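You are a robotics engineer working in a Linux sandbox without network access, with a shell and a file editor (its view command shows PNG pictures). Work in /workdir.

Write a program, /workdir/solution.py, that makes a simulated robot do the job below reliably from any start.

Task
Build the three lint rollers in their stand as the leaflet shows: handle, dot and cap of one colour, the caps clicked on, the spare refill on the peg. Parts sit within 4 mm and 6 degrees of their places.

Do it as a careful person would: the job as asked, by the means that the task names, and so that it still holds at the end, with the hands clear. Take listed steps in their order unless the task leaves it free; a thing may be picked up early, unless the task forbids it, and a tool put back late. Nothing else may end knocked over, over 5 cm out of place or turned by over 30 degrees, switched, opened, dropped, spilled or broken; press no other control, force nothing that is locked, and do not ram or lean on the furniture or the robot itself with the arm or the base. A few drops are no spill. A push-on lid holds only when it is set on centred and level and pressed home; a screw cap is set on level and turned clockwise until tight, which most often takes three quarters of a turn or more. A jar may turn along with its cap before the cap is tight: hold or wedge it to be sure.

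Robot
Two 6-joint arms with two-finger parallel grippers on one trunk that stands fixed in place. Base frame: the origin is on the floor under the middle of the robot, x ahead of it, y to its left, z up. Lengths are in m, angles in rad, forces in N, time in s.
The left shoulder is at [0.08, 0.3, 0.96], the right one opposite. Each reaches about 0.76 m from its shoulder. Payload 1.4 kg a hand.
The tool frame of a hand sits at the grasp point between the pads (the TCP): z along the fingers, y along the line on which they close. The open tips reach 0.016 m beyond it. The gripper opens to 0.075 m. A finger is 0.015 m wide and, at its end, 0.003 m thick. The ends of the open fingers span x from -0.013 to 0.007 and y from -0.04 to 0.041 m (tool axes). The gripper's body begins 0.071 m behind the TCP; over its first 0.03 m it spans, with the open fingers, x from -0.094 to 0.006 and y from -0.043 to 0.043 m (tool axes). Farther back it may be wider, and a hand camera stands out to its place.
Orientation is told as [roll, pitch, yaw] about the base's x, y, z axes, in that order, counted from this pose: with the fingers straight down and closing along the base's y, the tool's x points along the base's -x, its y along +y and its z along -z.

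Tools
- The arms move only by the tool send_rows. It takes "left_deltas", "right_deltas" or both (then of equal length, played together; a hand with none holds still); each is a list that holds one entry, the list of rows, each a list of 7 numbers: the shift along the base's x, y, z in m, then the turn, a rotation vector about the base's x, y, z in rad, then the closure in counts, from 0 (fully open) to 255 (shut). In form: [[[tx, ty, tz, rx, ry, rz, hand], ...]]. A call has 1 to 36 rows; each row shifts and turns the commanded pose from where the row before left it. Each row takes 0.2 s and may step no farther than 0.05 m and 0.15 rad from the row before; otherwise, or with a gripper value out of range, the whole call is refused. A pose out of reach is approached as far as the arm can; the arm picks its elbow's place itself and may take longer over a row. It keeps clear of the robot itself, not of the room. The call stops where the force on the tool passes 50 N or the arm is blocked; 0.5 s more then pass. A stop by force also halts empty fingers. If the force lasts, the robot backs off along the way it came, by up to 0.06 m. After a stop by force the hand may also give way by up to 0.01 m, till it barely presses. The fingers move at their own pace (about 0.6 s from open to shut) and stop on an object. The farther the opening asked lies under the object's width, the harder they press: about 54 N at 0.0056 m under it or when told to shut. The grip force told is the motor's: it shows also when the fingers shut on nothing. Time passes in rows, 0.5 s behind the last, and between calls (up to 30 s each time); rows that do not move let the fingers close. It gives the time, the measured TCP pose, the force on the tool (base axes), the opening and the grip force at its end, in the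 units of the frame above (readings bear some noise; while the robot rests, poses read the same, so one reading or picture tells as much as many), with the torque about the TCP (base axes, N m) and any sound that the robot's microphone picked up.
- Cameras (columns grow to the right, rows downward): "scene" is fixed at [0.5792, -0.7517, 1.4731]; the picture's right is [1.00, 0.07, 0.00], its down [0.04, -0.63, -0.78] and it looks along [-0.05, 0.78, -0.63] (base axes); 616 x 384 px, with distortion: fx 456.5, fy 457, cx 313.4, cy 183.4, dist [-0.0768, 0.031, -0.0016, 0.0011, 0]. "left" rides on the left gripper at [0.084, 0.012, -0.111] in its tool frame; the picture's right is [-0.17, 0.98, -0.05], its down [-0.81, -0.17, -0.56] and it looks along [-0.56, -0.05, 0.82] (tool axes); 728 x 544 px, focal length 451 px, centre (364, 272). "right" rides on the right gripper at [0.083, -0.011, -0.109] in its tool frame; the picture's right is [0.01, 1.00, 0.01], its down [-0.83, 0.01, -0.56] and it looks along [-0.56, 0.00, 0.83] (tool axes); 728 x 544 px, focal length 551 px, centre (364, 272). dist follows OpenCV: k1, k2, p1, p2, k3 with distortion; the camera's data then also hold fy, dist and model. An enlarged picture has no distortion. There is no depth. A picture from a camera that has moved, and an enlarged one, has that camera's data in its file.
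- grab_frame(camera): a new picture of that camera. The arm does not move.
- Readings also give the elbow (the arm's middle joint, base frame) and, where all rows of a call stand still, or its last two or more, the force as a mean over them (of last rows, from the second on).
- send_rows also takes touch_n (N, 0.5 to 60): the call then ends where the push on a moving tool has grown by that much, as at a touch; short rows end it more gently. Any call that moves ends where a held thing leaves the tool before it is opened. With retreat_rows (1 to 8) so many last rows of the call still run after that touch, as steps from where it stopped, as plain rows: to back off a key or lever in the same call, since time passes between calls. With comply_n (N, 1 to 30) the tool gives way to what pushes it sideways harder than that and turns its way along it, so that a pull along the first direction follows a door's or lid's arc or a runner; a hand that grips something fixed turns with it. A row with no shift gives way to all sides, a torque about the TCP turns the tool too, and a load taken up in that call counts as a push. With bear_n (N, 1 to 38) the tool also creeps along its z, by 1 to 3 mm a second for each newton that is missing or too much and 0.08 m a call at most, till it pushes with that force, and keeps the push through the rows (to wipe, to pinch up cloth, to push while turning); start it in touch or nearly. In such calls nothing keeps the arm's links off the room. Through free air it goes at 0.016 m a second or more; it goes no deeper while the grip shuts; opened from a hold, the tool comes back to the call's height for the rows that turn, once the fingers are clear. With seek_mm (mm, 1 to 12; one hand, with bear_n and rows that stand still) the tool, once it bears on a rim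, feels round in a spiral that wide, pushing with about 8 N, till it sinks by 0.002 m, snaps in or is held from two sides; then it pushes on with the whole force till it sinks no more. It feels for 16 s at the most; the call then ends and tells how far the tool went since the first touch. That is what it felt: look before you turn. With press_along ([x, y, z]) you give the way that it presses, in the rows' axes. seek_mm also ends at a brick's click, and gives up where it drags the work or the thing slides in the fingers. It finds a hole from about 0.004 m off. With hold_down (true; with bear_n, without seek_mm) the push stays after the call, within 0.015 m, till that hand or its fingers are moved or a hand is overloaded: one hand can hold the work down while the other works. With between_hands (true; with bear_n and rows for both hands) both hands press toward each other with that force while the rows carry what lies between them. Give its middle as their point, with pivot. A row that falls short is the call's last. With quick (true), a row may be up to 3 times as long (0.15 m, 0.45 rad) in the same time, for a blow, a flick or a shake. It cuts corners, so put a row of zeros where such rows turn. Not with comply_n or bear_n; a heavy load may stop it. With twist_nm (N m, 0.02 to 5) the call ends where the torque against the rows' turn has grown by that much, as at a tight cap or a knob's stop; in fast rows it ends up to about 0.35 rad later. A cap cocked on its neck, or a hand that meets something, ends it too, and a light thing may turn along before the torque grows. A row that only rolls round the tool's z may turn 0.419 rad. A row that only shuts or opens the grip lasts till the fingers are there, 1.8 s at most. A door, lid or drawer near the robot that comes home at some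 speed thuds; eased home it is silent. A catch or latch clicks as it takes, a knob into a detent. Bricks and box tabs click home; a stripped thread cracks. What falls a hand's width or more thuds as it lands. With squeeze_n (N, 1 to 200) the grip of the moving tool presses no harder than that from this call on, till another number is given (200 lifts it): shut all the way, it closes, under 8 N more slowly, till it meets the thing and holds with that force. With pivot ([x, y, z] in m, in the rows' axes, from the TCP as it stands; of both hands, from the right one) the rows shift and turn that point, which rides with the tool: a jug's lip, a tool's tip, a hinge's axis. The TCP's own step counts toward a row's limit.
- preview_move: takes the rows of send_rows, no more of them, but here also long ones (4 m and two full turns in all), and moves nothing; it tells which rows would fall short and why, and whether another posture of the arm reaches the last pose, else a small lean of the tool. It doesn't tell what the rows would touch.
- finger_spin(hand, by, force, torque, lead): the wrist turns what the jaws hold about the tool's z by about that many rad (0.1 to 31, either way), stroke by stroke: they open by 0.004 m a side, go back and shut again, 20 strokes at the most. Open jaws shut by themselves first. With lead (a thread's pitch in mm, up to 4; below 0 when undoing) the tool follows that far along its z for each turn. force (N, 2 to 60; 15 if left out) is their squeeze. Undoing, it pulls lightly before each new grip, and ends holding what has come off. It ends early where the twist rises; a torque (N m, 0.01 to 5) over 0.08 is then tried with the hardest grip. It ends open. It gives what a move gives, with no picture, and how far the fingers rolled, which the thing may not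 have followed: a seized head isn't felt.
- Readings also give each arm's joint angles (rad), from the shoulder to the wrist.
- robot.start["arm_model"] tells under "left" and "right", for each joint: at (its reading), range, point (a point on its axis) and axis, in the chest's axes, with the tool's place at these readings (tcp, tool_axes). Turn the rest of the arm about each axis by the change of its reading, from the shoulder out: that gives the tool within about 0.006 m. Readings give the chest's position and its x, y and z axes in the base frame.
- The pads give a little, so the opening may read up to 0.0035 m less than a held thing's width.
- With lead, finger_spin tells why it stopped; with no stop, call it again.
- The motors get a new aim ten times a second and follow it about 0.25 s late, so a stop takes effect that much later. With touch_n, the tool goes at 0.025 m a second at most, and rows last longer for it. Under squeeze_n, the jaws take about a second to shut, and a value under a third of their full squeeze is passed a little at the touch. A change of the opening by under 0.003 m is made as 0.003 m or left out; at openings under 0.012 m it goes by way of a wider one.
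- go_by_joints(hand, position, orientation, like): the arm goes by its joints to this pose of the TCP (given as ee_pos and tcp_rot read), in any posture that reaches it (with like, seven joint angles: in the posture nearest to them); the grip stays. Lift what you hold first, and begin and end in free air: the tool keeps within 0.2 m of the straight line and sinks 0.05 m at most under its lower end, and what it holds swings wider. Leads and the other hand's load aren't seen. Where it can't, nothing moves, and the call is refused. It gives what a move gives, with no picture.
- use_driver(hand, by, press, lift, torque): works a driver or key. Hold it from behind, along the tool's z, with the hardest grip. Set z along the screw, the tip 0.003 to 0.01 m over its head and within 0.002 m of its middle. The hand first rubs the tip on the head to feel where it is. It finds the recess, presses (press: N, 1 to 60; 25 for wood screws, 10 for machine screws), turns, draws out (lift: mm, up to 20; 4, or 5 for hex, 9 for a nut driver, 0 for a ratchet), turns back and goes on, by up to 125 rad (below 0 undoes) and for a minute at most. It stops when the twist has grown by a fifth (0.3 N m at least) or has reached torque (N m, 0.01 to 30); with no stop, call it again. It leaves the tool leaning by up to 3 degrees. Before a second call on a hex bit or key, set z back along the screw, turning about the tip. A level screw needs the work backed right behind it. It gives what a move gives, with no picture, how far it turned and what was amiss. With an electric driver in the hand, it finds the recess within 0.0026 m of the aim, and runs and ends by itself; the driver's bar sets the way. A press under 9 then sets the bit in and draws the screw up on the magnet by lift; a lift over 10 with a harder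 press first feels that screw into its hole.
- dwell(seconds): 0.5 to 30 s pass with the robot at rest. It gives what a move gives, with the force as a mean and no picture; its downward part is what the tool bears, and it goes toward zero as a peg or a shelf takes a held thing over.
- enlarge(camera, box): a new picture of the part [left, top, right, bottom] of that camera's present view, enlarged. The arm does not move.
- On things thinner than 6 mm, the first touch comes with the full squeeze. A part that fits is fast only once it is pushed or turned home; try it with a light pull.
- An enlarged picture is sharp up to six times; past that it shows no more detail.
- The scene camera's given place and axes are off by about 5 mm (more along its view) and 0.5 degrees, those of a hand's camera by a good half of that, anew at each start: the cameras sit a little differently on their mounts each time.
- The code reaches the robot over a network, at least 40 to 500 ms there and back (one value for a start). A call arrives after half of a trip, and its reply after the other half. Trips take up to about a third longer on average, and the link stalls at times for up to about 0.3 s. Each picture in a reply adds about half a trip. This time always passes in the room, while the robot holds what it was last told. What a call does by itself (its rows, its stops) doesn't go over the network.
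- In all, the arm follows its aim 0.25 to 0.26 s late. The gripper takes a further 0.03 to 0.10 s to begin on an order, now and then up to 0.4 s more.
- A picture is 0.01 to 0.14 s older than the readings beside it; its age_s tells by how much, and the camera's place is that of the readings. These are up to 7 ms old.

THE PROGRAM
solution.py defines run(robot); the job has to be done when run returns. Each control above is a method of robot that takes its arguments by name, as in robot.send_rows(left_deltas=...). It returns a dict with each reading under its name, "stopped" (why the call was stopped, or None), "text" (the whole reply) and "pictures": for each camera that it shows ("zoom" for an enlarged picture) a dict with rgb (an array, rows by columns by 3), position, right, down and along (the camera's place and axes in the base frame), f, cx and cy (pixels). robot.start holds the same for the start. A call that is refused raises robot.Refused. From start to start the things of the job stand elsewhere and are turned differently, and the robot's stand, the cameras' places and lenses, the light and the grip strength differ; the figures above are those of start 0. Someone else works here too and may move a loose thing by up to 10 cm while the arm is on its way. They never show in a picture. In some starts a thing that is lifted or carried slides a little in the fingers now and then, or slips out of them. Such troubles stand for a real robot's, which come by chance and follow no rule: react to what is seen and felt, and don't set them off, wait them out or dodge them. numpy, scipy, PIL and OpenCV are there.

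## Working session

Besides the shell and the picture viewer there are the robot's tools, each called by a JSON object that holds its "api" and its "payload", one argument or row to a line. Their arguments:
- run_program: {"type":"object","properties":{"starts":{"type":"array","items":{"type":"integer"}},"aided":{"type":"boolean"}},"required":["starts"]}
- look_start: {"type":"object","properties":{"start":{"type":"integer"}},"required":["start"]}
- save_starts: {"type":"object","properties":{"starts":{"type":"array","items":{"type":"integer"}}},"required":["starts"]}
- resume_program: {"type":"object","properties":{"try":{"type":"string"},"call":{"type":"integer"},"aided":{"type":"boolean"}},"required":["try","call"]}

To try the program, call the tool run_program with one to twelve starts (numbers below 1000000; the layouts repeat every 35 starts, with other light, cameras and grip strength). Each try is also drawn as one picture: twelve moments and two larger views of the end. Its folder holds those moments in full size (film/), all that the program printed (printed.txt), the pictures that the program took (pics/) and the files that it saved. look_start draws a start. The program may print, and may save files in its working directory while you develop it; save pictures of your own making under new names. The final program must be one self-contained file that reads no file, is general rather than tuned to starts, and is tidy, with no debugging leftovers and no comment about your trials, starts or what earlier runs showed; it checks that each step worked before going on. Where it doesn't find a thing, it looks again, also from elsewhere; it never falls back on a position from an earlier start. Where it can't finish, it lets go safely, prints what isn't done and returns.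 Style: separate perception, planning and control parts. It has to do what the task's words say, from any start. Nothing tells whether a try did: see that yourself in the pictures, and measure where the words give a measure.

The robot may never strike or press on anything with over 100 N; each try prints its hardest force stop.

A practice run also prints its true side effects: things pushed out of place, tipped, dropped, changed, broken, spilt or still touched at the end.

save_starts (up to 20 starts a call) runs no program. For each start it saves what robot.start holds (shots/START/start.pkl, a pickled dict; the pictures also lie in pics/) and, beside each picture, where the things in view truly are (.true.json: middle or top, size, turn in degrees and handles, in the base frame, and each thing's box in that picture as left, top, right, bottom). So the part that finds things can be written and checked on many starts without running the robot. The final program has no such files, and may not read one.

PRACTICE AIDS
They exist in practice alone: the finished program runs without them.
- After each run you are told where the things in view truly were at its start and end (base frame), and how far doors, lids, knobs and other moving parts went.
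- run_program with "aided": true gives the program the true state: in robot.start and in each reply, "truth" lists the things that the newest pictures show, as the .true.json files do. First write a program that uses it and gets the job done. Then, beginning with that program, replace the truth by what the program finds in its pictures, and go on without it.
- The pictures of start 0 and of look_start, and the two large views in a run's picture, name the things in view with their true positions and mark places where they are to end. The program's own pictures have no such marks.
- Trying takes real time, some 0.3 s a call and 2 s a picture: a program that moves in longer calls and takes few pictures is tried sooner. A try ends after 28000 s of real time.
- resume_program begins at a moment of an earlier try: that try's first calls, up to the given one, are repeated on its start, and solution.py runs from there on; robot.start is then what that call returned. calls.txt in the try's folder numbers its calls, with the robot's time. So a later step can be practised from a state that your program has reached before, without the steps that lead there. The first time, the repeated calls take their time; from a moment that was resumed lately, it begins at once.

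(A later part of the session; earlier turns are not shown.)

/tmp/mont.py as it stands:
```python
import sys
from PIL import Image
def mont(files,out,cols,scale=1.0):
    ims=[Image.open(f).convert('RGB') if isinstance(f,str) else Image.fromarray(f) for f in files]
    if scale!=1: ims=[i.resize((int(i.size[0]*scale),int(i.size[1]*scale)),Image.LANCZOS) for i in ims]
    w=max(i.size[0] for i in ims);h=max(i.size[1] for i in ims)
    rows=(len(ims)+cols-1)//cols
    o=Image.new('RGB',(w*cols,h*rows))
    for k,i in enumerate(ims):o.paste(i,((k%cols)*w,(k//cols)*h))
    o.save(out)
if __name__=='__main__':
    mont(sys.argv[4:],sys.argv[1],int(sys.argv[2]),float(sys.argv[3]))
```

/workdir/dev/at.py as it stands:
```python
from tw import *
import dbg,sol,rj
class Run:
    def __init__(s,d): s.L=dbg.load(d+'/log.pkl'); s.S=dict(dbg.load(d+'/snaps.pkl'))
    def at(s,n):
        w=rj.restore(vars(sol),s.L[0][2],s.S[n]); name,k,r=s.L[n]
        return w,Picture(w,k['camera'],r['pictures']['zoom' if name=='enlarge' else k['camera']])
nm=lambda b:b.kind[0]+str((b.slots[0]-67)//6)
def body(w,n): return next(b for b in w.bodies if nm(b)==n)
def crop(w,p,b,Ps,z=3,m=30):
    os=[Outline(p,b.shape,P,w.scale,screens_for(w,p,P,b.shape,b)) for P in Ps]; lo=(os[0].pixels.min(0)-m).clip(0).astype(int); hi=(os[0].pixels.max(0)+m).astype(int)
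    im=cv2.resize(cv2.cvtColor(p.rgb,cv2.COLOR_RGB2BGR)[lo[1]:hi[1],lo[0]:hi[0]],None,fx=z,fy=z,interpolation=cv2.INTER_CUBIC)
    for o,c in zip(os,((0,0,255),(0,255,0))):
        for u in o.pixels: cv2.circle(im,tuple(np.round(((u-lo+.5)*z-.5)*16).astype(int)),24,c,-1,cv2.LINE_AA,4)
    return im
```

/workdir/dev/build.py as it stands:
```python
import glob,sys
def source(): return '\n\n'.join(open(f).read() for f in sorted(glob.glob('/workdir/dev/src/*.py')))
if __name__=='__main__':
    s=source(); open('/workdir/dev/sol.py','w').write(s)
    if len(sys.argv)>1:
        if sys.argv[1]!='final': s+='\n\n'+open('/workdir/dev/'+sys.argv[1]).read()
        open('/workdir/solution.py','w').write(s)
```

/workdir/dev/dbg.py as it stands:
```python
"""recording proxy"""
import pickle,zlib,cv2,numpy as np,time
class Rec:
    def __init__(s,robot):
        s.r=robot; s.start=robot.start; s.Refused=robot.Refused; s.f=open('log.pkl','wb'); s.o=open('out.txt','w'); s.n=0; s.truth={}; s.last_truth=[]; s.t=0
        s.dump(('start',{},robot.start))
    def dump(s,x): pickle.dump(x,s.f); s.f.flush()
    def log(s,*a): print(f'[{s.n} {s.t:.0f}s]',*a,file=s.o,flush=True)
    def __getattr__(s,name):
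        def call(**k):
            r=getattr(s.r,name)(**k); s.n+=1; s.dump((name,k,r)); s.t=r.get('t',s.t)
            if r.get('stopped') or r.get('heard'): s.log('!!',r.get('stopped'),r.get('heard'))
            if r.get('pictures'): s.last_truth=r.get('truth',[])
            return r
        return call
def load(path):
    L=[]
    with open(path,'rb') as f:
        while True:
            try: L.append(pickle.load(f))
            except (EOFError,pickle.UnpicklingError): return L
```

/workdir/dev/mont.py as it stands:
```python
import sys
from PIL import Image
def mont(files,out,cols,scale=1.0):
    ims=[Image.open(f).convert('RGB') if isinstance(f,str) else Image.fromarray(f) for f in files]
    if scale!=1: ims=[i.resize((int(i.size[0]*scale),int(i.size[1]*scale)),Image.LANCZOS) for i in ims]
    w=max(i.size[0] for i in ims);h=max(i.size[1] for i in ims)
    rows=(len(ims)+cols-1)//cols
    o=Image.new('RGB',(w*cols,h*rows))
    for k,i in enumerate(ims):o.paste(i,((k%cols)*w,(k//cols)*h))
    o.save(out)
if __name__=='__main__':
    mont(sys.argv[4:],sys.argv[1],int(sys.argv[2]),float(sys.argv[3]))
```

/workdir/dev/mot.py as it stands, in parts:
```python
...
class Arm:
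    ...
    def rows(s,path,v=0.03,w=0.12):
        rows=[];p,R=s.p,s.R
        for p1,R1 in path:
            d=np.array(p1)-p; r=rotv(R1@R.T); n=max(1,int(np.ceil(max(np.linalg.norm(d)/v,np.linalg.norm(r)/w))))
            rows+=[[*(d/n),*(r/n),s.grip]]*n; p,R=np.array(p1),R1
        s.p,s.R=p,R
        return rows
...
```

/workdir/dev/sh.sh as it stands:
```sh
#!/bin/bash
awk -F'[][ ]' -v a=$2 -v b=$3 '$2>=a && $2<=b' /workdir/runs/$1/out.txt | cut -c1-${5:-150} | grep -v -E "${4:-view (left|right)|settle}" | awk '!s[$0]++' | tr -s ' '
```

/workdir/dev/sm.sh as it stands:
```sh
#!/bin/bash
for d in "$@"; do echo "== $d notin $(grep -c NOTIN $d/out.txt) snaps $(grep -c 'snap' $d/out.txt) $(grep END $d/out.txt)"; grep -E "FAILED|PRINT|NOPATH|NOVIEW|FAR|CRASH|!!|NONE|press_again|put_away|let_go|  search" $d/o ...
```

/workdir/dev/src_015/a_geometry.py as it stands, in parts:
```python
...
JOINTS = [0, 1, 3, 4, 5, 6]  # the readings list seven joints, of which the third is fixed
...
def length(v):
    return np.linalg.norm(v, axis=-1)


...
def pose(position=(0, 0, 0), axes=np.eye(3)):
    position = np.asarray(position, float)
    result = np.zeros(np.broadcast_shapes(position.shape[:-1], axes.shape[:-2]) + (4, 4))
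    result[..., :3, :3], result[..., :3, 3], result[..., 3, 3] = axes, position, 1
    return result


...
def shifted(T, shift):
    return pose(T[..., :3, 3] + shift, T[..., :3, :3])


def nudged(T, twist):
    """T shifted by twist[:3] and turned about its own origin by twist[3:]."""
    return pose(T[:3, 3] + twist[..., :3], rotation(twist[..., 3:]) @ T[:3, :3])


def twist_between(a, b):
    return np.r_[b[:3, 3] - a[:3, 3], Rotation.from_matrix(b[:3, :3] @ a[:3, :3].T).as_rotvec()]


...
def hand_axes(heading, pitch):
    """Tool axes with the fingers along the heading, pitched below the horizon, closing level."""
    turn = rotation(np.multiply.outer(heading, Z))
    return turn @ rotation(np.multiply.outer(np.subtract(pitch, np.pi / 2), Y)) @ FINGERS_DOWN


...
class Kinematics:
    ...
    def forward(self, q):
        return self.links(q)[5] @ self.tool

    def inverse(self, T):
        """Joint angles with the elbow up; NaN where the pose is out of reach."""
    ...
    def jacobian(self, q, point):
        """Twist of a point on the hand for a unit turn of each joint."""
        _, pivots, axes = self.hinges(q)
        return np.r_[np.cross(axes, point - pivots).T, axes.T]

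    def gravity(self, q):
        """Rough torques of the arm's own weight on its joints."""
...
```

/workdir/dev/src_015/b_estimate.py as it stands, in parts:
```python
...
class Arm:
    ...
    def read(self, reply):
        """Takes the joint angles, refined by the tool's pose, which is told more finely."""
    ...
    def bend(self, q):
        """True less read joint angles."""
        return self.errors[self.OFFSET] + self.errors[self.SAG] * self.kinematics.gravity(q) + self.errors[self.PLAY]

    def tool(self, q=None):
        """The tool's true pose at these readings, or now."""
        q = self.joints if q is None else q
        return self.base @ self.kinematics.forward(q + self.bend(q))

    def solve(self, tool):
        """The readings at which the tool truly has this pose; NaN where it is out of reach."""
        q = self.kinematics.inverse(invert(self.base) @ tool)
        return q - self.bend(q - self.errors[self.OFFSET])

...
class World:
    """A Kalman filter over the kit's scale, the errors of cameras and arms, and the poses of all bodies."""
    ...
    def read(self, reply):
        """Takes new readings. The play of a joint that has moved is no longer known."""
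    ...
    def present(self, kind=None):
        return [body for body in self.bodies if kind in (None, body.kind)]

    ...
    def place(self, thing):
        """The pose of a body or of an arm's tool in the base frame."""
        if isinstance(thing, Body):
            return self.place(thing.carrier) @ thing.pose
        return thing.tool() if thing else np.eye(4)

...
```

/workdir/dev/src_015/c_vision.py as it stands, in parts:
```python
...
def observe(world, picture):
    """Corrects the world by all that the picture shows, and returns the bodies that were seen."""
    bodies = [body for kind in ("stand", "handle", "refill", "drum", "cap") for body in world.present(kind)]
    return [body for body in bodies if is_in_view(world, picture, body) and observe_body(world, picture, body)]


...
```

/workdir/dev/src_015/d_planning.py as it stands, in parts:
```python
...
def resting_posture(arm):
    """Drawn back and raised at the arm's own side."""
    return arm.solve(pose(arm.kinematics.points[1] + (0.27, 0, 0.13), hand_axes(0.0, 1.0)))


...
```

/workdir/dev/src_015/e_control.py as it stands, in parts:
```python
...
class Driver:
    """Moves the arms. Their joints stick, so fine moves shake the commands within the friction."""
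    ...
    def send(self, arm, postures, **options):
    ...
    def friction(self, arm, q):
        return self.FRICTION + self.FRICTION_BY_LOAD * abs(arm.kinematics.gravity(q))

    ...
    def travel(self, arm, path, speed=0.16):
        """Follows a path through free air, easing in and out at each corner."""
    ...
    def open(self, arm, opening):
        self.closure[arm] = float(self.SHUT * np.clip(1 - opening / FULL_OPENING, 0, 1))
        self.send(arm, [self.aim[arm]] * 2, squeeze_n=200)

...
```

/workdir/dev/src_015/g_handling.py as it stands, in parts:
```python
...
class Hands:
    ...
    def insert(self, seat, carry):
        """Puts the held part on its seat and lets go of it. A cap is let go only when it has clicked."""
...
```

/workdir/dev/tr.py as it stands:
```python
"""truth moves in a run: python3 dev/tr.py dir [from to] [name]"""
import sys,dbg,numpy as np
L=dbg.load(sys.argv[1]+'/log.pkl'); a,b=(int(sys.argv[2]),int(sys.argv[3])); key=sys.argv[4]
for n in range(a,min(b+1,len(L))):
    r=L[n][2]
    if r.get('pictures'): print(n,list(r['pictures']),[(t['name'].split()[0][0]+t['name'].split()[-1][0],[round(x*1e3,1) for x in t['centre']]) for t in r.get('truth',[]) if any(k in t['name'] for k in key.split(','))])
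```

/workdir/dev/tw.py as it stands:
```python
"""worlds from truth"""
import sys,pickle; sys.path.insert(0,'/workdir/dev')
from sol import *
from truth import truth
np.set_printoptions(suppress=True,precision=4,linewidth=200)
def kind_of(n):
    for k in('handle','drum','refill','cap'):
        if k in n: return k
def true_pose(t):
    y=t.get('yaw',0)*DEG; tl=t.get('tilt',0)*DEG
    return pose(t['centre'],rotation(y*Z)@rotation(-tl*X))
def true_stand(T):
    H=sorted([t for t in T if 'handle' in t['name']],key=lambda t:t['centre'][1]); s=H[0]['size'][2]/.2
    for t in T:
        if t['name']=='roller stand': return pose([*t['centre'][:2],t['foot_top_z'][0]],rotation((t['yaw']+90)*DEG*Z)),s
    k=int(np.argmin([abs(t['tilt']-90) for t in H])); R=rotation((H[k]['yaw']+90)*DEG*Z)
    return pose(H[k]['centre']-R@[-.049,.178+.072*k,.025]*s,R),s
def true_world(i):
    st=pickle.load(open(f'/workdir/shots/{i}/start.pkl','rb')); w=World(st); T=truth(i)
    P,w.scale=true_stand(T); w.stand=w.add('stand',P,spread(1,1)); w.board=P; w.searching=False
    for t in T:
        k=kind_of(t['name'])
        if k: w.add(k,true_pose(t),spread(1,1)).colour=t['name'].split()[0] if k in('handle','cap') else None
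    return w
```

```bash
cd /workdir
dev/sh.sh 015_start7 372 430 "view |travel|pic .* err"; dev/sh.sh 015_start7 25 32;  echo; dev/sh.sh 015_start17 243 266 "view |travel|settle|slide" 260; python3 dev/tr.py runs/015_start17 205 262 refill | grep -o -E "^[0-9]+|\[7[0-9.]+, -[0-9.]+, 7[0-9.]+\]" | tr '\n' ' '
```

```text
[372 1076s] close 0.0226 58.6
[373 1079s] slide [-2.1 1.8 -3.5] F [0.5, -0.2, -1.2]
[374 1079s] pic left s0 h8 c11 c12
[374 1079s] plan c11 left cost 1.5 take None put 1.5 pitch 48 h 13 rel 0.0 GOAL
[376 1087s] pic left r1 r2 r3 c11
[376 1087s] line_up 
[379 1098s] slide [-1.1 -0.5 -7.9] F [1.3, -1.4, 1.0]
[385 1116s] settle [-1.1 0.6 -8.7]
[386 1120s] slide [ 4.7 -3.7 9.3] F [-3.9, 1.6, 0.0]
[387 1120s] offset [6. 1.6]
[387 1120s] enter NOTIN -2.5 0.0
[388 1124s] slide [-0.5 -0.8 3.1] F [1.0, -1.0, 0.5]
[390 1124s] pic left r1 r2 r3 c11 MOVED c11:0.6mm,2.7d
[393 1135s] settle [-1.9 0. -3.5]
[394 1139s] slide [ 7.4 -3.9 12.1] F [7.2, -3.9, 6.0]
[395 1139s] offset [9.8 4.9]
[395 1139s] enter NOTIN -4.0 1.5
[396 1143s] slide [-0.3 0.5 -6.3] F [4.3, -3.2, 3.2]
[396 1143s] PRINT the left cap: a pose is out of reach
[396 1143s] plan c11 left cost 5.8 take None put 0.8 pitch 62 h 15 rel 0.0 TABLE
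[396 1143s] set_down 
[398 1154s] pic left s0 h9 c11 c13
[399 1158s] slide [-3.9 4.5 0.5] F [1.0, -0.7, -1.7]
[400 1161s] settle [ 1.5 -0.7 -0. ]
[401 1164s] slide [0.6 0.3 0.5] F [-0.9, 0.1, 0.4]
[403 1168s] slide [-2.1 0.1 -3. ] F [0.0, -0.5, -0.8]
[403 1168s] is_there c11
[405 1173s] pic left s0 c11 c12
[405 1173s] plan c11 left cost 2.0 take 0.8 put 1.3 pitch 47 h 14 rel 0.0 GOAL
[409 1180s] pic scene s0 h9 r1 r2 r3 c11
[409 1180s] pic left s0 h8 c11 c13
[409 1180s] grasp 
[410 1184s] slide [-1.1 -0.3 -2.8] F [-0.9, 0.5, -0.7]
[411 1184s] pic left s0 h8 c11 c13
[411 1184s] settle [-0.8 0.2 -0.5]
[412 1188s] slide [-1.7 -1.1 0.8] F [0.2, 0.6, -0.3]
[413 1188s] pic left s0 c11
[414 1191s] settle [-0.3 -0.2 -0.2]
[415 1192s] close 0.0234 59.2
[416 1196s] slide [-1.5 -0.9 -2.1] F [-1.0, 0.1, -0.2]
[417 1196s] pic left s0 h8 c11 c13
[417 1196s] plan c11 left cost 1.1 take None put 1.1 pitch 47 h 15 rel 0.0 GOAL
[419 1204s] pic left r1 r2 r3 c11
[419 1204s] line_up 
[422 1211s] slide [-2.4 1.7 -4. ] F [-6.9, 4.0, -3.9]
[425 1218s] offset [ 2.2 14.8]
[426 1221s] slide [2.4 0.4 1.6] F [0.4, -0.8, 0.2]
[426 1221s] PRINT the left cap: a pose is out of reach
[426 1221s] plan c11 left cost 5.4 take None put 0.5 pitch 56 h 16 rel 0.0 TABLE
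[426 1221s] set_down 
[429 1235s] pic left s0 h9 h10 r1 r4 c11 c12
[430 1238s] slide [-4.5 3.3 -3. ] F [-1.1, 1.8, 0.1]
[25 83s] pic right s0
[26 90s] travel right 2 [0.3 0.5 3.1]
[27 90s] pic right s0
[28 97s] travel right 2 [-1.8 -1.1 -3.4]
[29 97s] pic right s0
[30 105s] travel right 2 [ 1.7 -0.1 3.1]
[31 105s] pic right s0
[31 105s] search 
[32 113s] travel right 1 [-0.1 0.6 -1.9]

[244 717s] offset [ 3.6 94. ]
[244 717s] enter ok -2.5 0.0
[246 723s] offset [1.3 5.8]
[248 728s] pic left h7 r1 d4 d5 d13 MISS r12:0.30
[248 728s] offset [ 0.2 -0.2]
[248 728s] DONE the right drum
[248 728s] FILL the left refill
[248 728s] is_there r12
[250 734s] pic right r1 MISS r12:0.25
[253 748s] pic right s0 h7 r1 r2 MISS r12:0.58
[255 755s] pic right r1 MISS r12:0.32
[255 755s] PRINT the left refill: a refill is no longer where it was
[255 755s] search 
[258 768s] pic right r1 c11
[260 772s] pic right r1 c11
[262 776s] pic right r1 r2 c11
[264 782s] pic scene h7 r1 r2 r3 d5 d13 c11
[264 782s] found s0[ 0.55 -0.077 0.749] r1[ 0.569 -0.332 0.799] r2[ 0.483 -0.407 0.798] r3[ 0.384 -0.385 0.798] c9[ 0.417 -0.011 0.757] c10[ 0.43 -0.087 0.757] c11[ 0.653 -0.191 0.758] r14[ 0.727 -0.355 0.77 ] missing [] scale 1.022
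[264 782s] plan r1 right cost 0.2 take 0.0 put 0.2 pitch 30 h 33 rel 0.002 GOAL
205 [731.0, -356.0, 767.0] 207 [731.0, -356.0, 767.0] 209 [731.0, -356.0, 767.0] 215 [731.0, -356.0, 767.0] 218 [731.0, -356.0, 767.0] 219 [731.0, -356.0, 767.0] 221 [731.0, -355.0, 767.0] 225 [730.0, -349.0, 767.0] 231 [733.0, -348.0, 767.0] 234 [733.0, -348.0, 767.0] 236 [733.0, -348.0, 767.0] 238 [733.0, -348.0, 767.0] 240 [733.0, -348.0, 767.0] 248 [733.0, -348.0, 767.0] 250 [733.0, -348.0, 767.0] 253 [733.0, -348.0, 767.0] 255 [733.0, -348.0, 767.0] 258 [733.0, -348.0, 767.0] 260 [733.0, -348.0, 767.0] 262 [733.0, -348.0, 767.0] 
```

```bash
cd /workdir/dev; export OMP_NUM_THREADS=1 OPENBLAS_NUM_THREADS=1; cat > se.py <<'E'
"""move errors vs posture"""
import sys,re; sys.path.insert(0,'/workdir/dev')
from at import *
out=[]
for d in sys.argv[1:]:
    f=open(d+'/log.pkl','rb'); L=[]
    while True:
        try: n,k,r=pickle.load(f)
        except Exception: break
        if not L: w=World(r)
        r.pop('pictures',0); r.pop('truth',0); L.append((n,k,r))
    lines=open(d+'/out.txt').read().split('\n')
    for i,l in enumerate(lines):
        m=re.match(r'\[(\d+) \d+s\]\s+(slide|travel).*?\[(.*?)\]',l)
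        if m and not any('enter' in x for x in lines[i+1:i+4]):
            n,k,r=L[int(m[1])]; side=list(k)[0].split('_')[0]; a=w.arms[side]; q=np.array(r[side+'_joint angles'])[JOINTS]
            out.append([int(d.split('start')[1]),side=='left',q[2]-a.kinematics.straight,a.kinematics.gravity(q)[1],*map(float,m[3].split())])
O=np.array(out); np.set_printoptions(precision=1)
for lo,hi in itertools.pairwise((0,.35,.45,.55,.65,.8,1,1.3,1.7,3)):
    S=O[(O[:,2]>=lo)&(O[:,2]<hi)]; print(lo,hi,len(S),S[:,3].mean().round(1),S[:,4:].mean(0),S[:,4:].std(0))
for s in np.unique(O[:,0]): print(int(s),*[O[(O[:,0]==s)&(O[:,1]==k)][:,4:].std(0) for k in(0,1)],end=' | ')
print(a.kinematics.straight,abs(a.kinematics.bones))
E
python3 se.py ../runs/015_*
```

```text
0 0.35 7 13.9 [1.1 0.3 4.1] [1.5 1.  3. ]
0.35 0.45 42 13.5 [-0.  -0.3 -0.5] [1.4 1.1 4. ]
0.45 0.55 95 12.9 [0.  0.1 0.4] [1.6 1.3 4.7]
0.55 0.65 112 12.5 [-0.  -0.   0.3] [1.2 1.1 4.2]
0.65 0.8 196 12.1 [ 0.1 -0.   0.3] [1.5 1.2 4.2]
0.8 1 284 11.5 [-0.   0.1 -0.1] [1.4 1.1 3.4]
1 1.3 356 10.7 [-0.2  0.   0. ] [1.3 1.  2.6]
1.3 1.7 641 7.8 [-0.  -0.   0.2] [1.3 1.1 2.5]
1.7 3 363 7.5 [-0.2  0.1  0.1] [1.3 1.1 2.4]
1 [1.4 1.  3.7] [1.8 1.2 3.4] | 4 [1.4 1.2 3.2] [1.4 1.3 2.9] | 5 [1.2 1.  3. ] [0.9 0.7 1.8] | 7 [1.4 1.3 3.6] [1.6 1.2 3.6] | 8 [1.3 1.  2.3] [1.1 0.8 2.2] | 9 [1.5 1.2 3.3] [1.7 1.  3.6] | 10 [1.3 1.2 3.5] [1.2 1.2 3.1] | 12 [1.4 1.1 3.4] [1.1 1.1 2.6] | 15 [1.5 1.2 3.8] [1.2 1.  2.7] | 16 [1.3 0.9 3.1] [0.8 0.7 2.1] | 17 [1.2 0.9 3.3] [1.1 1.2 2.1] | 0.23993368519475067 [0.3 0.3 0.1]
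```

```bash
cd /workdir/dev; export OMP_NUM_THREADS=1 OPENBLAS_NUM_THREADS=1; cat > /tmp/t.py <<'E'
import sys,re; sys.path.insert(0,'/workdir/dev')
from at import *
np.set_printoptions(precision=1)
for d in sys.argv[1:]:
    f=open(d+'/log.pkl','rb'); w=None; out=[]
    while True:
        try: n,k,r=pickle.load(f)
        except Exception: break
        if w is None: w=World(r); C={s:a.kinematics.forward(a.joints) for s,a in w.arms.items()}; last={}
        if n!='send_rows': continue
        s=list(k)[0].split('_')[0]; a=w.arms[s]; a.read(r); rows=np.array(k[s+'_deltas'][0]); K=a.kinematics
        for row in rows: C[s]=nudged(C[s],row[:6])
        T=K.forward(a.joints); J=K.jacobian(a.joints,T[:3,3]); dq=-J.T@np.r_[r[s+'_ft_force'],r[s+'_moment']]/Driver.STIFFNESS
        e=twist_between(C[s],T); drift=e+J@dq; ej=a.joints-K.inverse(C[s])
        if s in last and len(rows)>5 and length(rows[:,:3].sum(0))<.008 and last[s][3]: out.append([e-last[s][0],drift-last[s][1],ej-last[s][2],dq,ej+dq-last[s][2]-last[s][4],e,ej])
        last[s]=e,drift,ej,abs(rows[-2,:3]).max()>0,dq
    O=np.array(out)*1e3; print(d,len(O)); 
    for i,t in enumerate(('d err','d drift','d err joint','dq force','d drift joint','err','err joint')): print('  ',t,np.nanmean(O[:,i],0),np.nanstd(O[:,i],0))
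E
python3 /tmp/t.py ../runs/015_start{7,10,8}; sed -n 1,40p h3.py | cut -c1-220
```

```text
import sys; sys.path.insert(0,'/workdir/dev')
import dbg
def run(robot):
    r=dbg.Rec(robot); w=World(r.start); d=Driver(r,w); rng=np.random.default_rng(1)
    for side,sg in(('left',1),('right',-1)):
        a=w.arms[side]
        for p,h,pit in(((.55,.15*sg,1.08),-.3*sg,.3),((.66,.15*sg,1.08),-.25*sg,.3),((.45,.15*sg,1.0),-.5*sg,.9)):
            q=a.kinematics.inverse(pose(p,hand_axes(h,pit))); d.travel(a,[q]); r.dump(('mark',{},{})); base=d.aim[a]
            for k in range(9):
                t=base+rng.uniform(-1,1,6)*d.FRICTION*3; s=np.sign(t-d.aim[a])
                d.send(a,np.linspace(d.aim[a],t,4)[1:])
                for j in range(2): d.send(a,np.linspace(d.aim[a],d.aim[a]+s*rng.uniform(0,.005,6),3)[1:])
        d.travel(a,[resting_posture(a)])Traceback (most recent call last):
  File "/tmp/t.py", line 16, in <module>
    last[s]=e,drift,ej,abs(rows[-2,:3]).max()>0,dq
                           ~~~~^^^^^^^
IndexError: index -2 is out of bounds for axis 0 with size 1
```

```bash
cd /workdir/dev; export OMP_NUM_THREADS=1 OPENBLAS_NUM_THREADS=1; sed -i 's/abs(rows\[-2,:3\])/abs(rows[-1,:3])/' /tmp/t.py; python3 /tmp/t.py ../runs/015_start{7,10,8}
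```

```text
../runs/015_start7 102
   d err [-0.1 -0.1 -0.4 -0.2  0.7 -0.2] [2.  1.3 4.7 4.9 8.7 3. ]
   d drift [-2.  -2.1 -2.6 -7.7 11.6 -2.5] [ 28.8   9.3  25.   48.6 140.2  15.7]
   d err joint [ 0.1  1.2 -0.7  0.4  0.2 -0.1] [ 2.2  9.  13.5  8.3  3.3  3.3]
   dq force [  0.7  -4.3  -4.8 -18.5  -3.4   1.2] [ 4.2  9.3 13.5 85.9 12.1  5.2]
   d drift joint [ 0.1  1.8  0.5 10.   0.   0.2] [  6.1  16.5  18.4 120.2  15.3   6.4]
   err [-0.6 -1.  -3.  -1.3  6.6 -1.5] [1.7 1.7 4.1 7.  7.9 2.8]
   err joint [-1.8  2.8  3.   2.7 -1.3 -2.4] [ 2.6  8.2 17.2 14.1  3.5  3.1]
../runs/015_start10 91
   d err [ 0.1  0.2 -0.   0.4 -0.2  0.5] [1.4 1.1 3.7 3.5 6.4 2.8]
   d drift [-3.1  0.6 -4.6 -2.  17.8  3.7] [ 28.4  11.3  33.2  48.8 151.6  22.8]
   d err joint [ 0.1  0.5 -0.7 -0.  -0.2  0. ] [ 1.9  6.  11.2  7.3  2.7  2. ]
   dq force [  0.4  -3.4  -3.5 -13.   -2.4   0.7] [ 5.5  9.9 13.6 85.9 17.1  6.4]
   d drift joint [ 1.3  1.6  1.5 15.1 -4.1  1.8] [  8.3  16.1  19.3 126.8  22.4   9. ]
   err [-0.7 -0.7 -4.   0.9 10.8 -1.2] [1.3 1.3 3.8 5.7 6.6 2.7]
   err joint [-0.6  6.3 -2.8  7.5  0.4  1.6] [ 3.4  6.3 13.4  9.   4.8  2.5]
../runs/015_start8 49
   d err [ 0.   0.   0.  -0.6  0.3  0.7] [1.2 0.9 1.7 2.5 4.5 3.6]
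   d drift [-0.1  1.2 -0.2  7.9  1.9 -0.6] [15.3  8.9 16.7 47.5 78.5 14.5]
   d err joint [ 0.2  0.5 -0.9  0.6  0.4  0.7] [1.9 4.2 6.2 4.4 3.  2.8]
   dq force [  0.5  -5.3  -7.  -30.7  -2.1   1. ] [ 3.7  5.3  8.  39.9 11.1  4.7]
   d drift joint [ 1.1  0.7 -1.1  0.8 -3.8  2.7] [ 4.7 10.  10.9 72.6 15.3  6.5]
   err [-1.9 -0.5 -3.8 -0.6  8.7 -0.3] [1.1 1.5 2.3 7.3 5.  2.9]
   err joint [0.1 1.2 8.3 0.7 0.  0.2] [2.4 4.2 6.  5.4 3.1 3.2]
```

```bash
cd /workdir/dev; export OMP_NUM_THREADS=1 OPENBLAS_NUM_THREADS=1; cat > /tmp/t.py <<'E'
import sys; sys.path.insert(0,'/workdir/dev')
from at import *
R=Run('/workdir/runs/015_start7')
for n in (376,382,387,395,419,425):
    w,p=R.at(n); observe(w,p); a=w.arms['left']; print(n,a.joints,a.joints+a.bend(a.joints),a.solve(a.tool())-a.joints,a.tool()[:3,3],a.tool()[:3,2],w.place(body(w,'c11'))[:3,2],[w.place(h)[:2,2] for h in w.present('handle')][1:])
print(a.kinematics.points,a.kinematics.tool,a.kinematics.bones)
E
python3 /tmp/t.py | tr -s ' '
```

```text
376 [ 0.4859 0.7747 0.7526 0.8277 1.559 -0.024 ] [ 0.4807 0.7884 0.7548 0.8788 1.5649 -0.0004] [ 0.0001 -0.0005 0.001 -0.0013 0. 0.0001] [0.5674 0.0323 1.0116] [ 0.5961 -0.3077 -0.7416] [-0.0116 -0.003 0.9999] [array([-0.008 , -0.0055]), array([-0.0082, -0.0011])]
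382 [ 0.4862 0.7467 0.9079 0.7153 1.5562 -0.0204] [0.4812 0.7607 0.9102 0.7645 1.5629 0.0031] [ 0.0001 -0.0004 0.0008 -0.0012 0. 0.0001] [0.5663 0.0323 0.9835] [ 0.5861 -0.305 -0.7506] [-0.0037 -0.007 1. ] [array([-0.0079, -0.0055]), array([-0.008 , -0.0012])]
387 [ 0.4856 0.7051 1.0464 0.5641 1.5541 -0.0184] [0.4796 0.7189 1.0482 0.6139 1.5613 0.005 ] [ 0.0001 -0.0003 0.0006 -0.0011 0.0001 0.0001] [0.5715 0.0304 0.9739] [ 0.6211 -0.3243 -0.7135] [-0.0471 0.0174 0.9987] [array([-0.0081, -0.0056]), array([-0.008 , -0.0012])]
395 [ 0.4769 0.7619 0.9157 0.6764 1.5324 -0.0352] [ 0.472 0.7763 0.9177 0.7262 1.5391 -0.0115] [ 0.0001 -0.0004 0.0008 -0.0012 0. 0.0001] [0.5734 0.0309 0.977 ] [ 0.5881 -0.3262 -0.7401] [-0.2318 0.0964 0.968 ] [array([-0.0079, -0.0055]), array([-0.012 , -0.0005])]
419 [ 0.4886 0.7787 0.7541 0.7917 1.5586 -0.0248] [ 0.4848 0.7937 0.7565 0.8425 1.5647 -0.0014] [ 0.0001 -0.0005 0.001 -0.0013 0. 0.0001] [0.5728 0.0267 1.0129] [ 0.6138 -0.3201 -0.7216] [-0.0188 0.0048 0.9998] [array([-0.0051, -0.0034]), array([-0.0099, -0.0019])]
425 [ 0.4851 0.7379 0.9082 0.7068 1.5588 -0.028 ] [ 0.4802 0.7523 0.9101 0.7565 1.5645 -0.0047] [ 0.0001 -0.0004 0.0008 -0.0012 0. 0.0001] [0.5679 0.0326 0.9894] [ 0.5982 -0.3085 -0.7395] [-0.1336 0.0523 0.9897] [array([-0.0051, -0.0035]), array([-0.0091, -0.0016])]
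[[0.0598 0.2999 0.9191]
 [0.077 0.2896 0.96 ]
 [0.1359 0.2544 1.2149]
 [0.3523 0.1251 1.2062]
 [0.3866 0.1047 1.1324]
 [0.3527 0.1245 1.0969]] [[-1. 0.0056 0.001 0.3089]
 [ 0.0056 0.9999 -0.0111 0.1233]
 [-0.0011 -0.0111 -0.9999 0.9658]
 [ 0. 0. 0. 1. ]] [0.0686+0.2549j 0.2521-0.0087j 0.0004-0.0741j]
```

```bash
cd /workdir; sed -i "s/\[round(x\*1e3,1) for x in t\['centre'\]\])/[round(x*1e3) for x in t['centre']],t.get('tilt'))/" dev/tr.py; python3 dev/tr.py runs/015_start7 374 429 "orange end" | cut -c1-100 | sed "s/'oc', //" | tr '\n' ' '; echo; dev/sh.sh 015_start7 374 430 "view |travel|slide|settle" | grep MOVED; o=runs/015_start7/ov; python3 dev/mont.py /tmp/m.png 3 0.6 $o/0387.jpg $o/0395.jpg $o/0419.jpg $o/0423.jpg $o/0425.jpg $o/0429.jpg
```

```text
374 ['left'] [([455, 41, 796], 1)] 376 ['left'] [([589, 24, 995], 1)] 378 ['right'] [([589, 24, 995], 1)] 380 ['right'] [([588, 24, 967], 0)] 382 ['right'] [([588, 24, 967], 0)] 387 ['right'] [([593, 20, 959], 2)] 389 ['left'] [([588, 23, 978], 3)] 390 ['right'] [([588, 23, 978], 3)] 395 ['right'] [([596, 21, 962], 14)] 398 ['left'] [([527, 104, 791], 2)] 405 ['left'] [([530, 103, 751], 0)] 408 ['zoom'] [([530, 103, 751], 0)] 409 ['left'] [([530, 103, 751], 0)] 411 ['left'] [([530, 103, 751], 0)] 413 ['left'] [([530, 103, 751], 0)] 417 ['left'] [([530, 102, 796], 0)] 419 ['left'] [([591, 20, 995], 1)] 421 ['right'] [([591, 20, 995], 1)] 423 ['right'] [([585, 25, 972], 8)] 425 ['right'] [([585, 25, 972], 8)] 429 ['left'] [([446, -7, 801], 0)] 
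[390 1124s] pic left r1 r2 r3 c11 MOVED c11:0.6mm,2.7d
[395 1139s] pic right r2 r3 c11 MOVED c11:1.1mm,11.0d err [ 2.1 -1. ]
[423 1211s] pic right r1 r2 r3 c11 MOVED c11:0.2mm,8.5d err [0.5 0.4]
```

View /tmp/m.png

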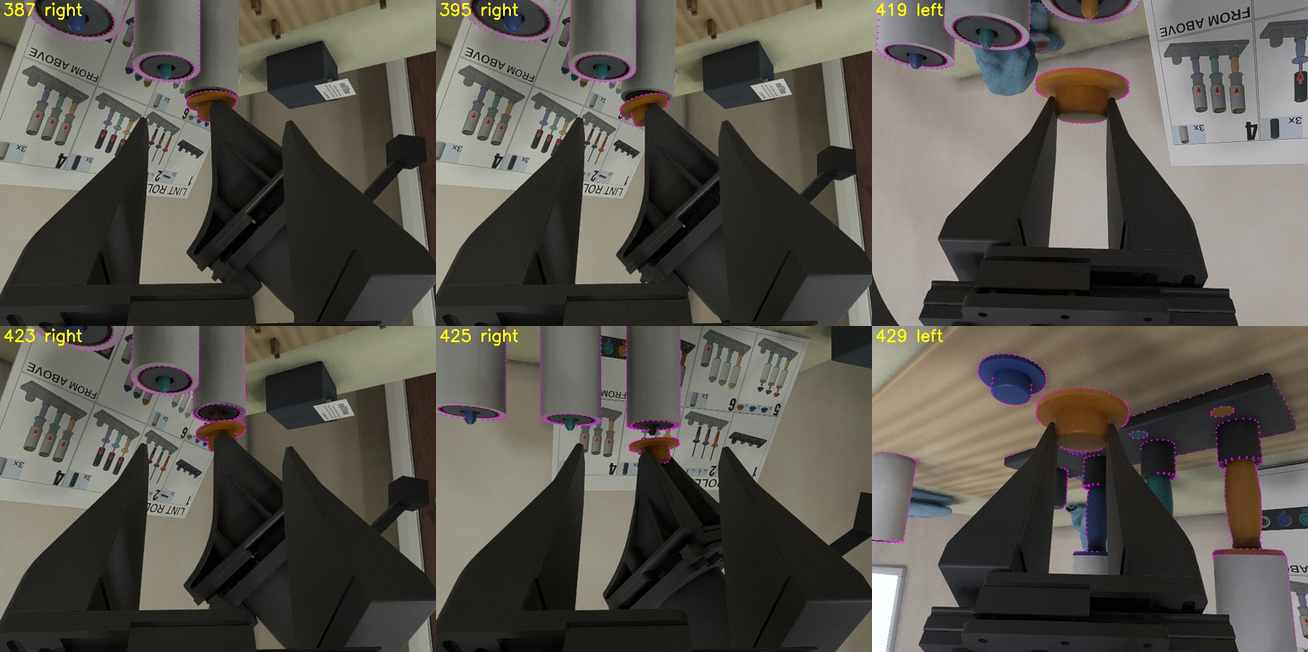

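```bash
cd /workdir; cat > dev/h4.py <<'E'
import sys,pickle
def run(robot):
    w=World(robot.start); d=Driver(robot,w); rng=np.random.default_rng(1); out=[]
    alt=lambda n:(-1.0)**np.arange(n,0,-1); one=np.ones(6); flip=np.array([1,1,-1,1,1,1]); flip2=np.array([1,1,-1,-1,1,1])
    dec=lambda A,n,s=one:np.outer(np.linspace(A,0,n)*alt(n),s)
    P={'1.5':dec(1.5,12),'1.0':dec(1,12),'0.6':dec(.6,12),'1.5f':dec(1.5,12,flip),'1.0f':dec(1,12,flip),'1.5ff':dec(1.5,12,flip2),'2.5ff':dec(2.5,12,flip2),'1.5x24':dec(1.5,24),'2.2':dec(2.2,12),
       'slow1.2':np.outer(np.linspace(1.2,0,17)*np.cos(np.arange(17)*np.pi/2),one),'none':np.zeros((3,6)),'1.5hi':np.outer(np.r_[np.linspace(1.5,.6,11),0]*alt(12),one),'1.1hi':np.outer(np.r_[np.linspace(1.1,.4,11),0]*alt(12),one)}
    for side,sg,p,h,pit in(('left',1,(.57,.03,1.0),-.48,.8),('right',-1,(.55,-.15,1.0),.3,.45)):
        a=w.arms[side]; K=a.kinematics; T=pose(p,hand_axes(h,pit)); d.travel(a,[K.inverse(T)])
        for k in range(13):
            for name,pat in P.items():
                G=shifted(T,rng.uniform(-1,1,3)*(.004,.004,.012)); q=K.inverse(G); was=a.joints
                d.send(a,q+pat*d.friction(a,q)); out.append((side,name,twist_between(G,K.forward(a.joints)),a.joints-q,was-q,d.friction(a,q)))
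        pickle.dump(out,open('exp.pkl','wb')); d.travel(a,[resting_posture(a)])
E
python3 dev/build.py h4.py
```

```text
(no output)
```

{"api": "run_program", "payload": {
  "starts": [7,8,10],
  "aided": true
}}

```text
start 7: the program ran to its end; ended at 1129 s after 342 calls; force stops 0; side effects: none; picture: runs/016_start7/film.png
truly, at the start (base frame, m): orange roller handle middle [0.532, 0.172, 0.768], turned -89.0 degrees; roller drum middle [0.732, -0.289, 0.786], turned -164.0 degrees; lint refill middle [0.481, -0.331, 0.792], turned 166.0 degrees; teal roller handle middle [0.534, 0.1, 0.768], turned -89.0 degrees; roller drum middle [0.45, -0.423, 0.792], turned 118.0 degrees; lint refill middle [0.544, -0.401, 0.792], turned 76.0 degrees; blue roller handle middle [0.546, 0.234, 0.766], turned -96.0 degrees; roller drum middle [0.618, -0.251, 0.792], turned 106.0 degrees; lint refill middle [0.538, -0.249, 0.792], turned 15.0 degrees; lint refill middle [0.652, -0.352, 0.792], turned 66.0 degrees; orange end cap middle [0.456, 0.039, 0.751], turned 102.0 degrees; teal end cap middle [0.665, -0.179, 0.751], turned 87.0 degrees; blue end cap middle [0.454, -0.075, 0.751], turned -151.0 degrees; folded blue t-shirt middle [0.574, -0.582, 0.767]; folded blue t-shirt middle [0.569, -0.575, 0.747]; roller parts board middle [0.558, -0.078, 0.753], turned -89.0 degrees
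truly, at the end (base frame, m): orange roller handle middle [0.532, 0.172, 0.768], turned -89.0 degrees; roller drum middle [0.732, -0.289, 0.786], turned -164.0 degrees; lint refill middle [0.481, -0.331, 0.792], turned 166.0 degrees; teal roller handle middle [0.534, 0.1, 0.768], turned -89.0 degrees; roller drum middle [0.45, -0.423, 0.792], turned 118.0 degrees; lint refill middle [0.544, -0.401, 0.792], turned 76.0 degrees; blue roller handle middle [0.546, 0.234, 0.766], turned -96.0 degrees; roller drum middle [0.618, -0.251, 0.792], turned 106.0 degrees; lint refill middle [0.538, -0.249, 0.792], turned 15.0 degrees; lint refill middle [0.652, -0.352, 0.792], turned 66.0 degrees; orange end cap middle [0.456, 0.039, 0.751], turned 102.0 degrees; teal end cap middle [0.665, -0.179, 0.751], turned 87.0 degrees; blue end cap middle [0.454, -0.075, 0.751], turned -151.0 degrees; label middle [0.557, 0.407, 0.813], turned -89.0 degrees; label feeder middle [0.612, 0.408, 0.775], turned -89.0 degrees

start 8: the program ran to its end; ended at 1139 s after 342 calls; force stops 0; side effects: none; picture: runs/016_start8/film.png
truly, at the start (base frame, m): orange roller handle middle [0.423, 0.172, 0.773], turned -89.0 degrees; roller drum middle [0.511, -0.345, 0.796], turned -149.0 degrees; lint refill middle [0.55, -0.175, 0.796], turned 174.0 degrees; teal roller handle middle [0.422, 0.243, 0.773], turned -89.0 degrees; roller drum middle [0.565, -0.252, 0.796], turned -40.0 degrees; lint refill middle [0.409, -0.295, 0.796], turned 69.0 degrees; blue roller handle middle [0.43, 0.329, 0.771], turned -77.0 degrees; roller drum middle [0.315, -0.195, 0.796], turned -87.0 degrees; lint refill middle [0.499, -0.244, 0.796], turned -123.0 degrees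; lint refill middle [0.427, -0.222, 0.796], turned 127.0 degrees; orange end cap middle [0.357, 0.099, 0.757], turned 25.0 degrees; teal end cap middle [0.571, -0.031, 0.757], turned 104.0 degrees; blue end cap middle [0.383, -0.04, 0.757], turned -132.0 degrees; folded blue t-shirt middle [0.429, -0.494, 0.772]; folded blue t-shirt middle [0.424, -0.488, 0.753]; roller parts board middle [0.446, -0.002, 0.758], turned -89.0 degrees
truly, at the end (base frame, m): orange roller handle middle [0.423, 0.172, 0.773], turned -89.0 degrees; roller drum middle [0.511, -0.345, 0.796], turned -149.0 degrees; lint refill middle [0.55, -0.175, 0.796], turned 174.0 degrees; teal roller handle middle [0.422, 0.243, 0.773], turned -89.0 degrees; roller drum middle [0.565, -0.252, 0.796], turned -40.0 degrees; lint refill middle [0.409, -0.295, 0.796], turned 69.0 degrees; blue roller handle middle [0.43, 0.329, 0.771], turned -77.0 degrees; roller drum middle [0.315, -0.195, 0.796], turned -87.0 degrees; lint refill middle [0.499, -0.244, 0.796], turned -123.0 degrees; lint refill middle [0.427, -0.222, 0.796], turned 127.0 degrees; orange end cap middle [0.357, 0.099, 0.757], turned 25.0 degrees; teal end cap middle [0.571, -0.031, 0.757], turned 104.0 degrees; blue end cap middle [0.383, -0.04, 0.757], turned -132.0 degrees; label middle [0.448, 0.483, 0.819], turned -89.0 degrees; folded blue t-shirt middle [0.429, -0.494, 0.772]; folded blue t-shirt middle [0.424, -0.488, 0.753]

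start 10: the program ran to its end; ended at 1123 s after 342 calls; force stops 0; side effects: none; picture: runs/016_start10/film.png
truly, at the start (base frame, m): orange roller handle middle [0.566, 0.075, 0.778], turned -94.0 degrees; roller drum middle [0.513, -0.348, 0.801], turned 113.0 degrees; lint refill middle [0.519, -0.272, 0.801], turned 44.0 degrees; teal roller handle middle [0.571, 0.146, 0.778], turned -94.0 degrees; roller drum middle [0.633, -0.282, 0.801], turned 67.0 degrees; lint refill middle [0.466, -0.427, 0.801], turned -129.0 degrees; blue roller handle middle [0.576, 0.217, 0.778], turned -94.0 degrees; roller drum middle [0.719, -0.466, 0.795], turned 78.0 degrees; lint refill middle [0.586, -0.415, 0.801], turned 53.0 degrees; lint refill middle [0.731, -0.326, 0.798], turned 79.0 degrees; orange end cap middle [0.721, -0.191, 0.76], turned -64.0 degrees; teal end cap middle [0.475, -0.104, 0.761], turned 7.0 degrees; blue end cap middle [0.477, 0.03, 0.761], turned 18.0 degrees; folded blue t-shirt middle [0.533, -0.597, 0.777]; folded blue t-shirt middle [0.527, -0.592, 0.757]; label middle [0.619, 0.38, 0.823], turned -94.0 degrees
truly, at the end (base frame, m): orange roller handle middle [0.566, 0.075, 0.778], turned -94.0 degrees; roller drum middle [0.513, -0.348, 0.801], turned 113.0 degrees; lint refill middle [0.519, -0.272, 0.801], turned 44.0 degrees; teal roller handle middle [0.571, 0.146, 0.778], turned -94.0 degrees; roller drum middle [0.633, -0.282, 0.801], turned 67.0 degrees; lint refill middle [0.466, -0.427, 0.801], turned -129.0 degrees; blue roller handle middle [0.576, 0.217, 0.778], turned -94.0 degrees; roller drum middle [0.719, -0.466, 0.795], turned 78.0 degrees; lint refill middle [0.586, -0.415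, 0.801], turned 53.0 degrees; lint refill middle [0.731, -0.326, 0.798], turned 79.0 degrees; orange end cap middle [0.721, -0.191, 0.76], turned -64.0 degrees; teal end cap middle [0.475, -0.104, 0.761], turned 7.0 degrees; blue end cap middle [0.477, 0.03, 0.761], turned 18.0 degrees; label middle [0.619, 0.38, 0.823], turned -94.0 degrees
```

```bash
cd /workdir; cat > dev/ex.py <<'E'
import pickle,numpy as np,sys
np.set_printoptions(suppress=True,precision=1,linewidth=220)
R=[pickle.load(open(d+'/exp.pkl','rb')) for d in sys.argv[1:]]
for name in dict.fromkeys(e[1] for e in R[0]):
    cols=[];A=[];J=[];W=[]
    for E in R:
        for side in dict.fromkeys(e[0] for e in E):
            S=[e for e in E if e[0]==side]; M=np.array([e[2][:3] for e in S])*1e3; Q=np.array([e[3] for e in S])*1e3; was=np.array([e[4] for e in S])*1e3-Q.mean(0); M-=M.mean(0); Q-=Q.mean(0)
            k=[e[1]==name for e in S]; cols.append(f"{M[k,2].mean():4.1f}±{M[k,2].std():.1f}"); A.append(M[k]-M[k].mean(0)); J.append(Q[k]-Q[k].mean(0)); W.append(was[k]-was[k].mean(0))
    A,J,W=map(np.concatenate,(A,J,W)); print(f'{name:8}',*cols,A.std(0),J.std(0),'stuck',((J*W).sum(0)/(W*W).sum(0)))
E
python3 dev/ex.py runs/016_start{7,8,10}
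```

```text
1.5      -0.7±3.3  0.5±2.2  0.2±2.7 -0.7±1.1 -0.2±2.2 -0.1±1.1 [1.  1.  2.2] [2.3 5.2 7.1 4.4 3.5 4. ] stuck [ 0.2  0.1  0.  -0.   0.3  0.6]
1.0       0.0±3.2 -1.0±2.4 -0.5±2.3 -0.7±1.7  0.2±2.1 -1.1±2.4 [0.9 0.9 2.4] [2.3 5.2 7.  4.6 3.4 4. ] stuck [0.2 0.1 0.  0.  0.2 0.5]
0.6      -0.2±4.0  1.5±2.9 -2.9±3.7  1.2±2.7 -1.8±3.6  0.9±3.4 [1.  1.1 3.4] [2.7 7.3 7.1 4.5 3.9 4.3] stuck [0.3 0.3 0.  0.  0.4 0.6]
1.5f     -0.5±3.1 -0.6±2.2 -1.8±2.1 -0.6±2.2 -1.1±2.5 -0.9±2.9 [0.8 0.9 2.5] [2.2 4.4 7.4 4.5 3.7 3.6] stuck [ 0.2  0.1 -0.  -0.   0.3  0.4]
1.0f      1.4±5.0 -0.2±2.9 -0.2±3.7  0.4±3.0  1.4±3.1 -0.1±3.2 [0.9 0.9 3.6] [2.1 7.2 7.1 4.5 3.7 3.6] stuck [0.3 0.3 0.  0.  0.3 0.5]
1.5ff    -0.9±2.3 -1.7±2.3 -1.0±1.8 -1.1±2.3 -1.1±0.9 -1.5±2.6 [0.8 0.7 2.1] [2.  4.3 7.  5.1 3.6 3.7] stuck [0.2 0.2 0.1 0.  0.2 0.5]
2.5ff     0.5±2.0  0.1±1.1  0.2±1.9  0.4±1.1 -0.2±1.4  0.2±0.9 [0.9 0.9 1.5] [2.2 4.6 7.1 4.7 3.8 3.8] stuck [ 0.1  0.  -0.  -0.   0.2  0.4]
1.5x24   -0.1±2.4  0.0±1.4  1.4±2.5 -0.2±1.5  1.0±1.9 -0.4±0.9 [0.8 0.7 1.9] [1.9 4.9 6.4 4.4 3.7 4.2] stuck [ 0.   0.  -0.   0.   0.2  0.3]
2.2       1.2±3.3  0.1±1.2  0.6±2.5  0.2±1.4  1.0±2.3  0.0±1.3 [1.1 0.8 2.1] [2.2 6.3 9.  5.6 3.7 4.3] stuck [0.1 0.  0.  0.  0.2 0.4]
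slow1.2  -1.3±2.2  0.2±2.3  1.1±2.8 -0.3±2.3 -1.2±2.2  1.0±1.9 [0.9 1.  2.3] [2.5 4.4 6.8 4.9 3.4 4.2] stuck [0.2 0.1 0.  0.  0.3 0.5]
none      3.4±5.7  1.4±5.8  3.6±5.6  1.3±6.3  0.5±5.7  1.7±6.0 [1.5 1.4 5.9] [ 3.7 10.9 12.  10.1  4.5  4.2] stuck [0.5 0.7 0.2 0.2 0.7 1. ]
1.5hi    -1.0±2.8 -0.4±1.2 -0.9±1.8  0.1±1.2  1.1±1.7 -0.4±1.1 [1.1 0.9 1.7] [2.1 5.2 9.8 6.  3.4 4.1] stuck [0.1 0.1 0.  0.  0.2 0.4]
1.1hi    -1.7±3.7  0.2±2.1  0.2±2.5  0.0±1.4  0.2±1.8  0.7±1.1 [1.  1.  2.3] [2.5 5.5 9.3 5.9 3.7 3.9] stuck [ 0.2  0.  -0.  -0.   0.3  0.5]
```

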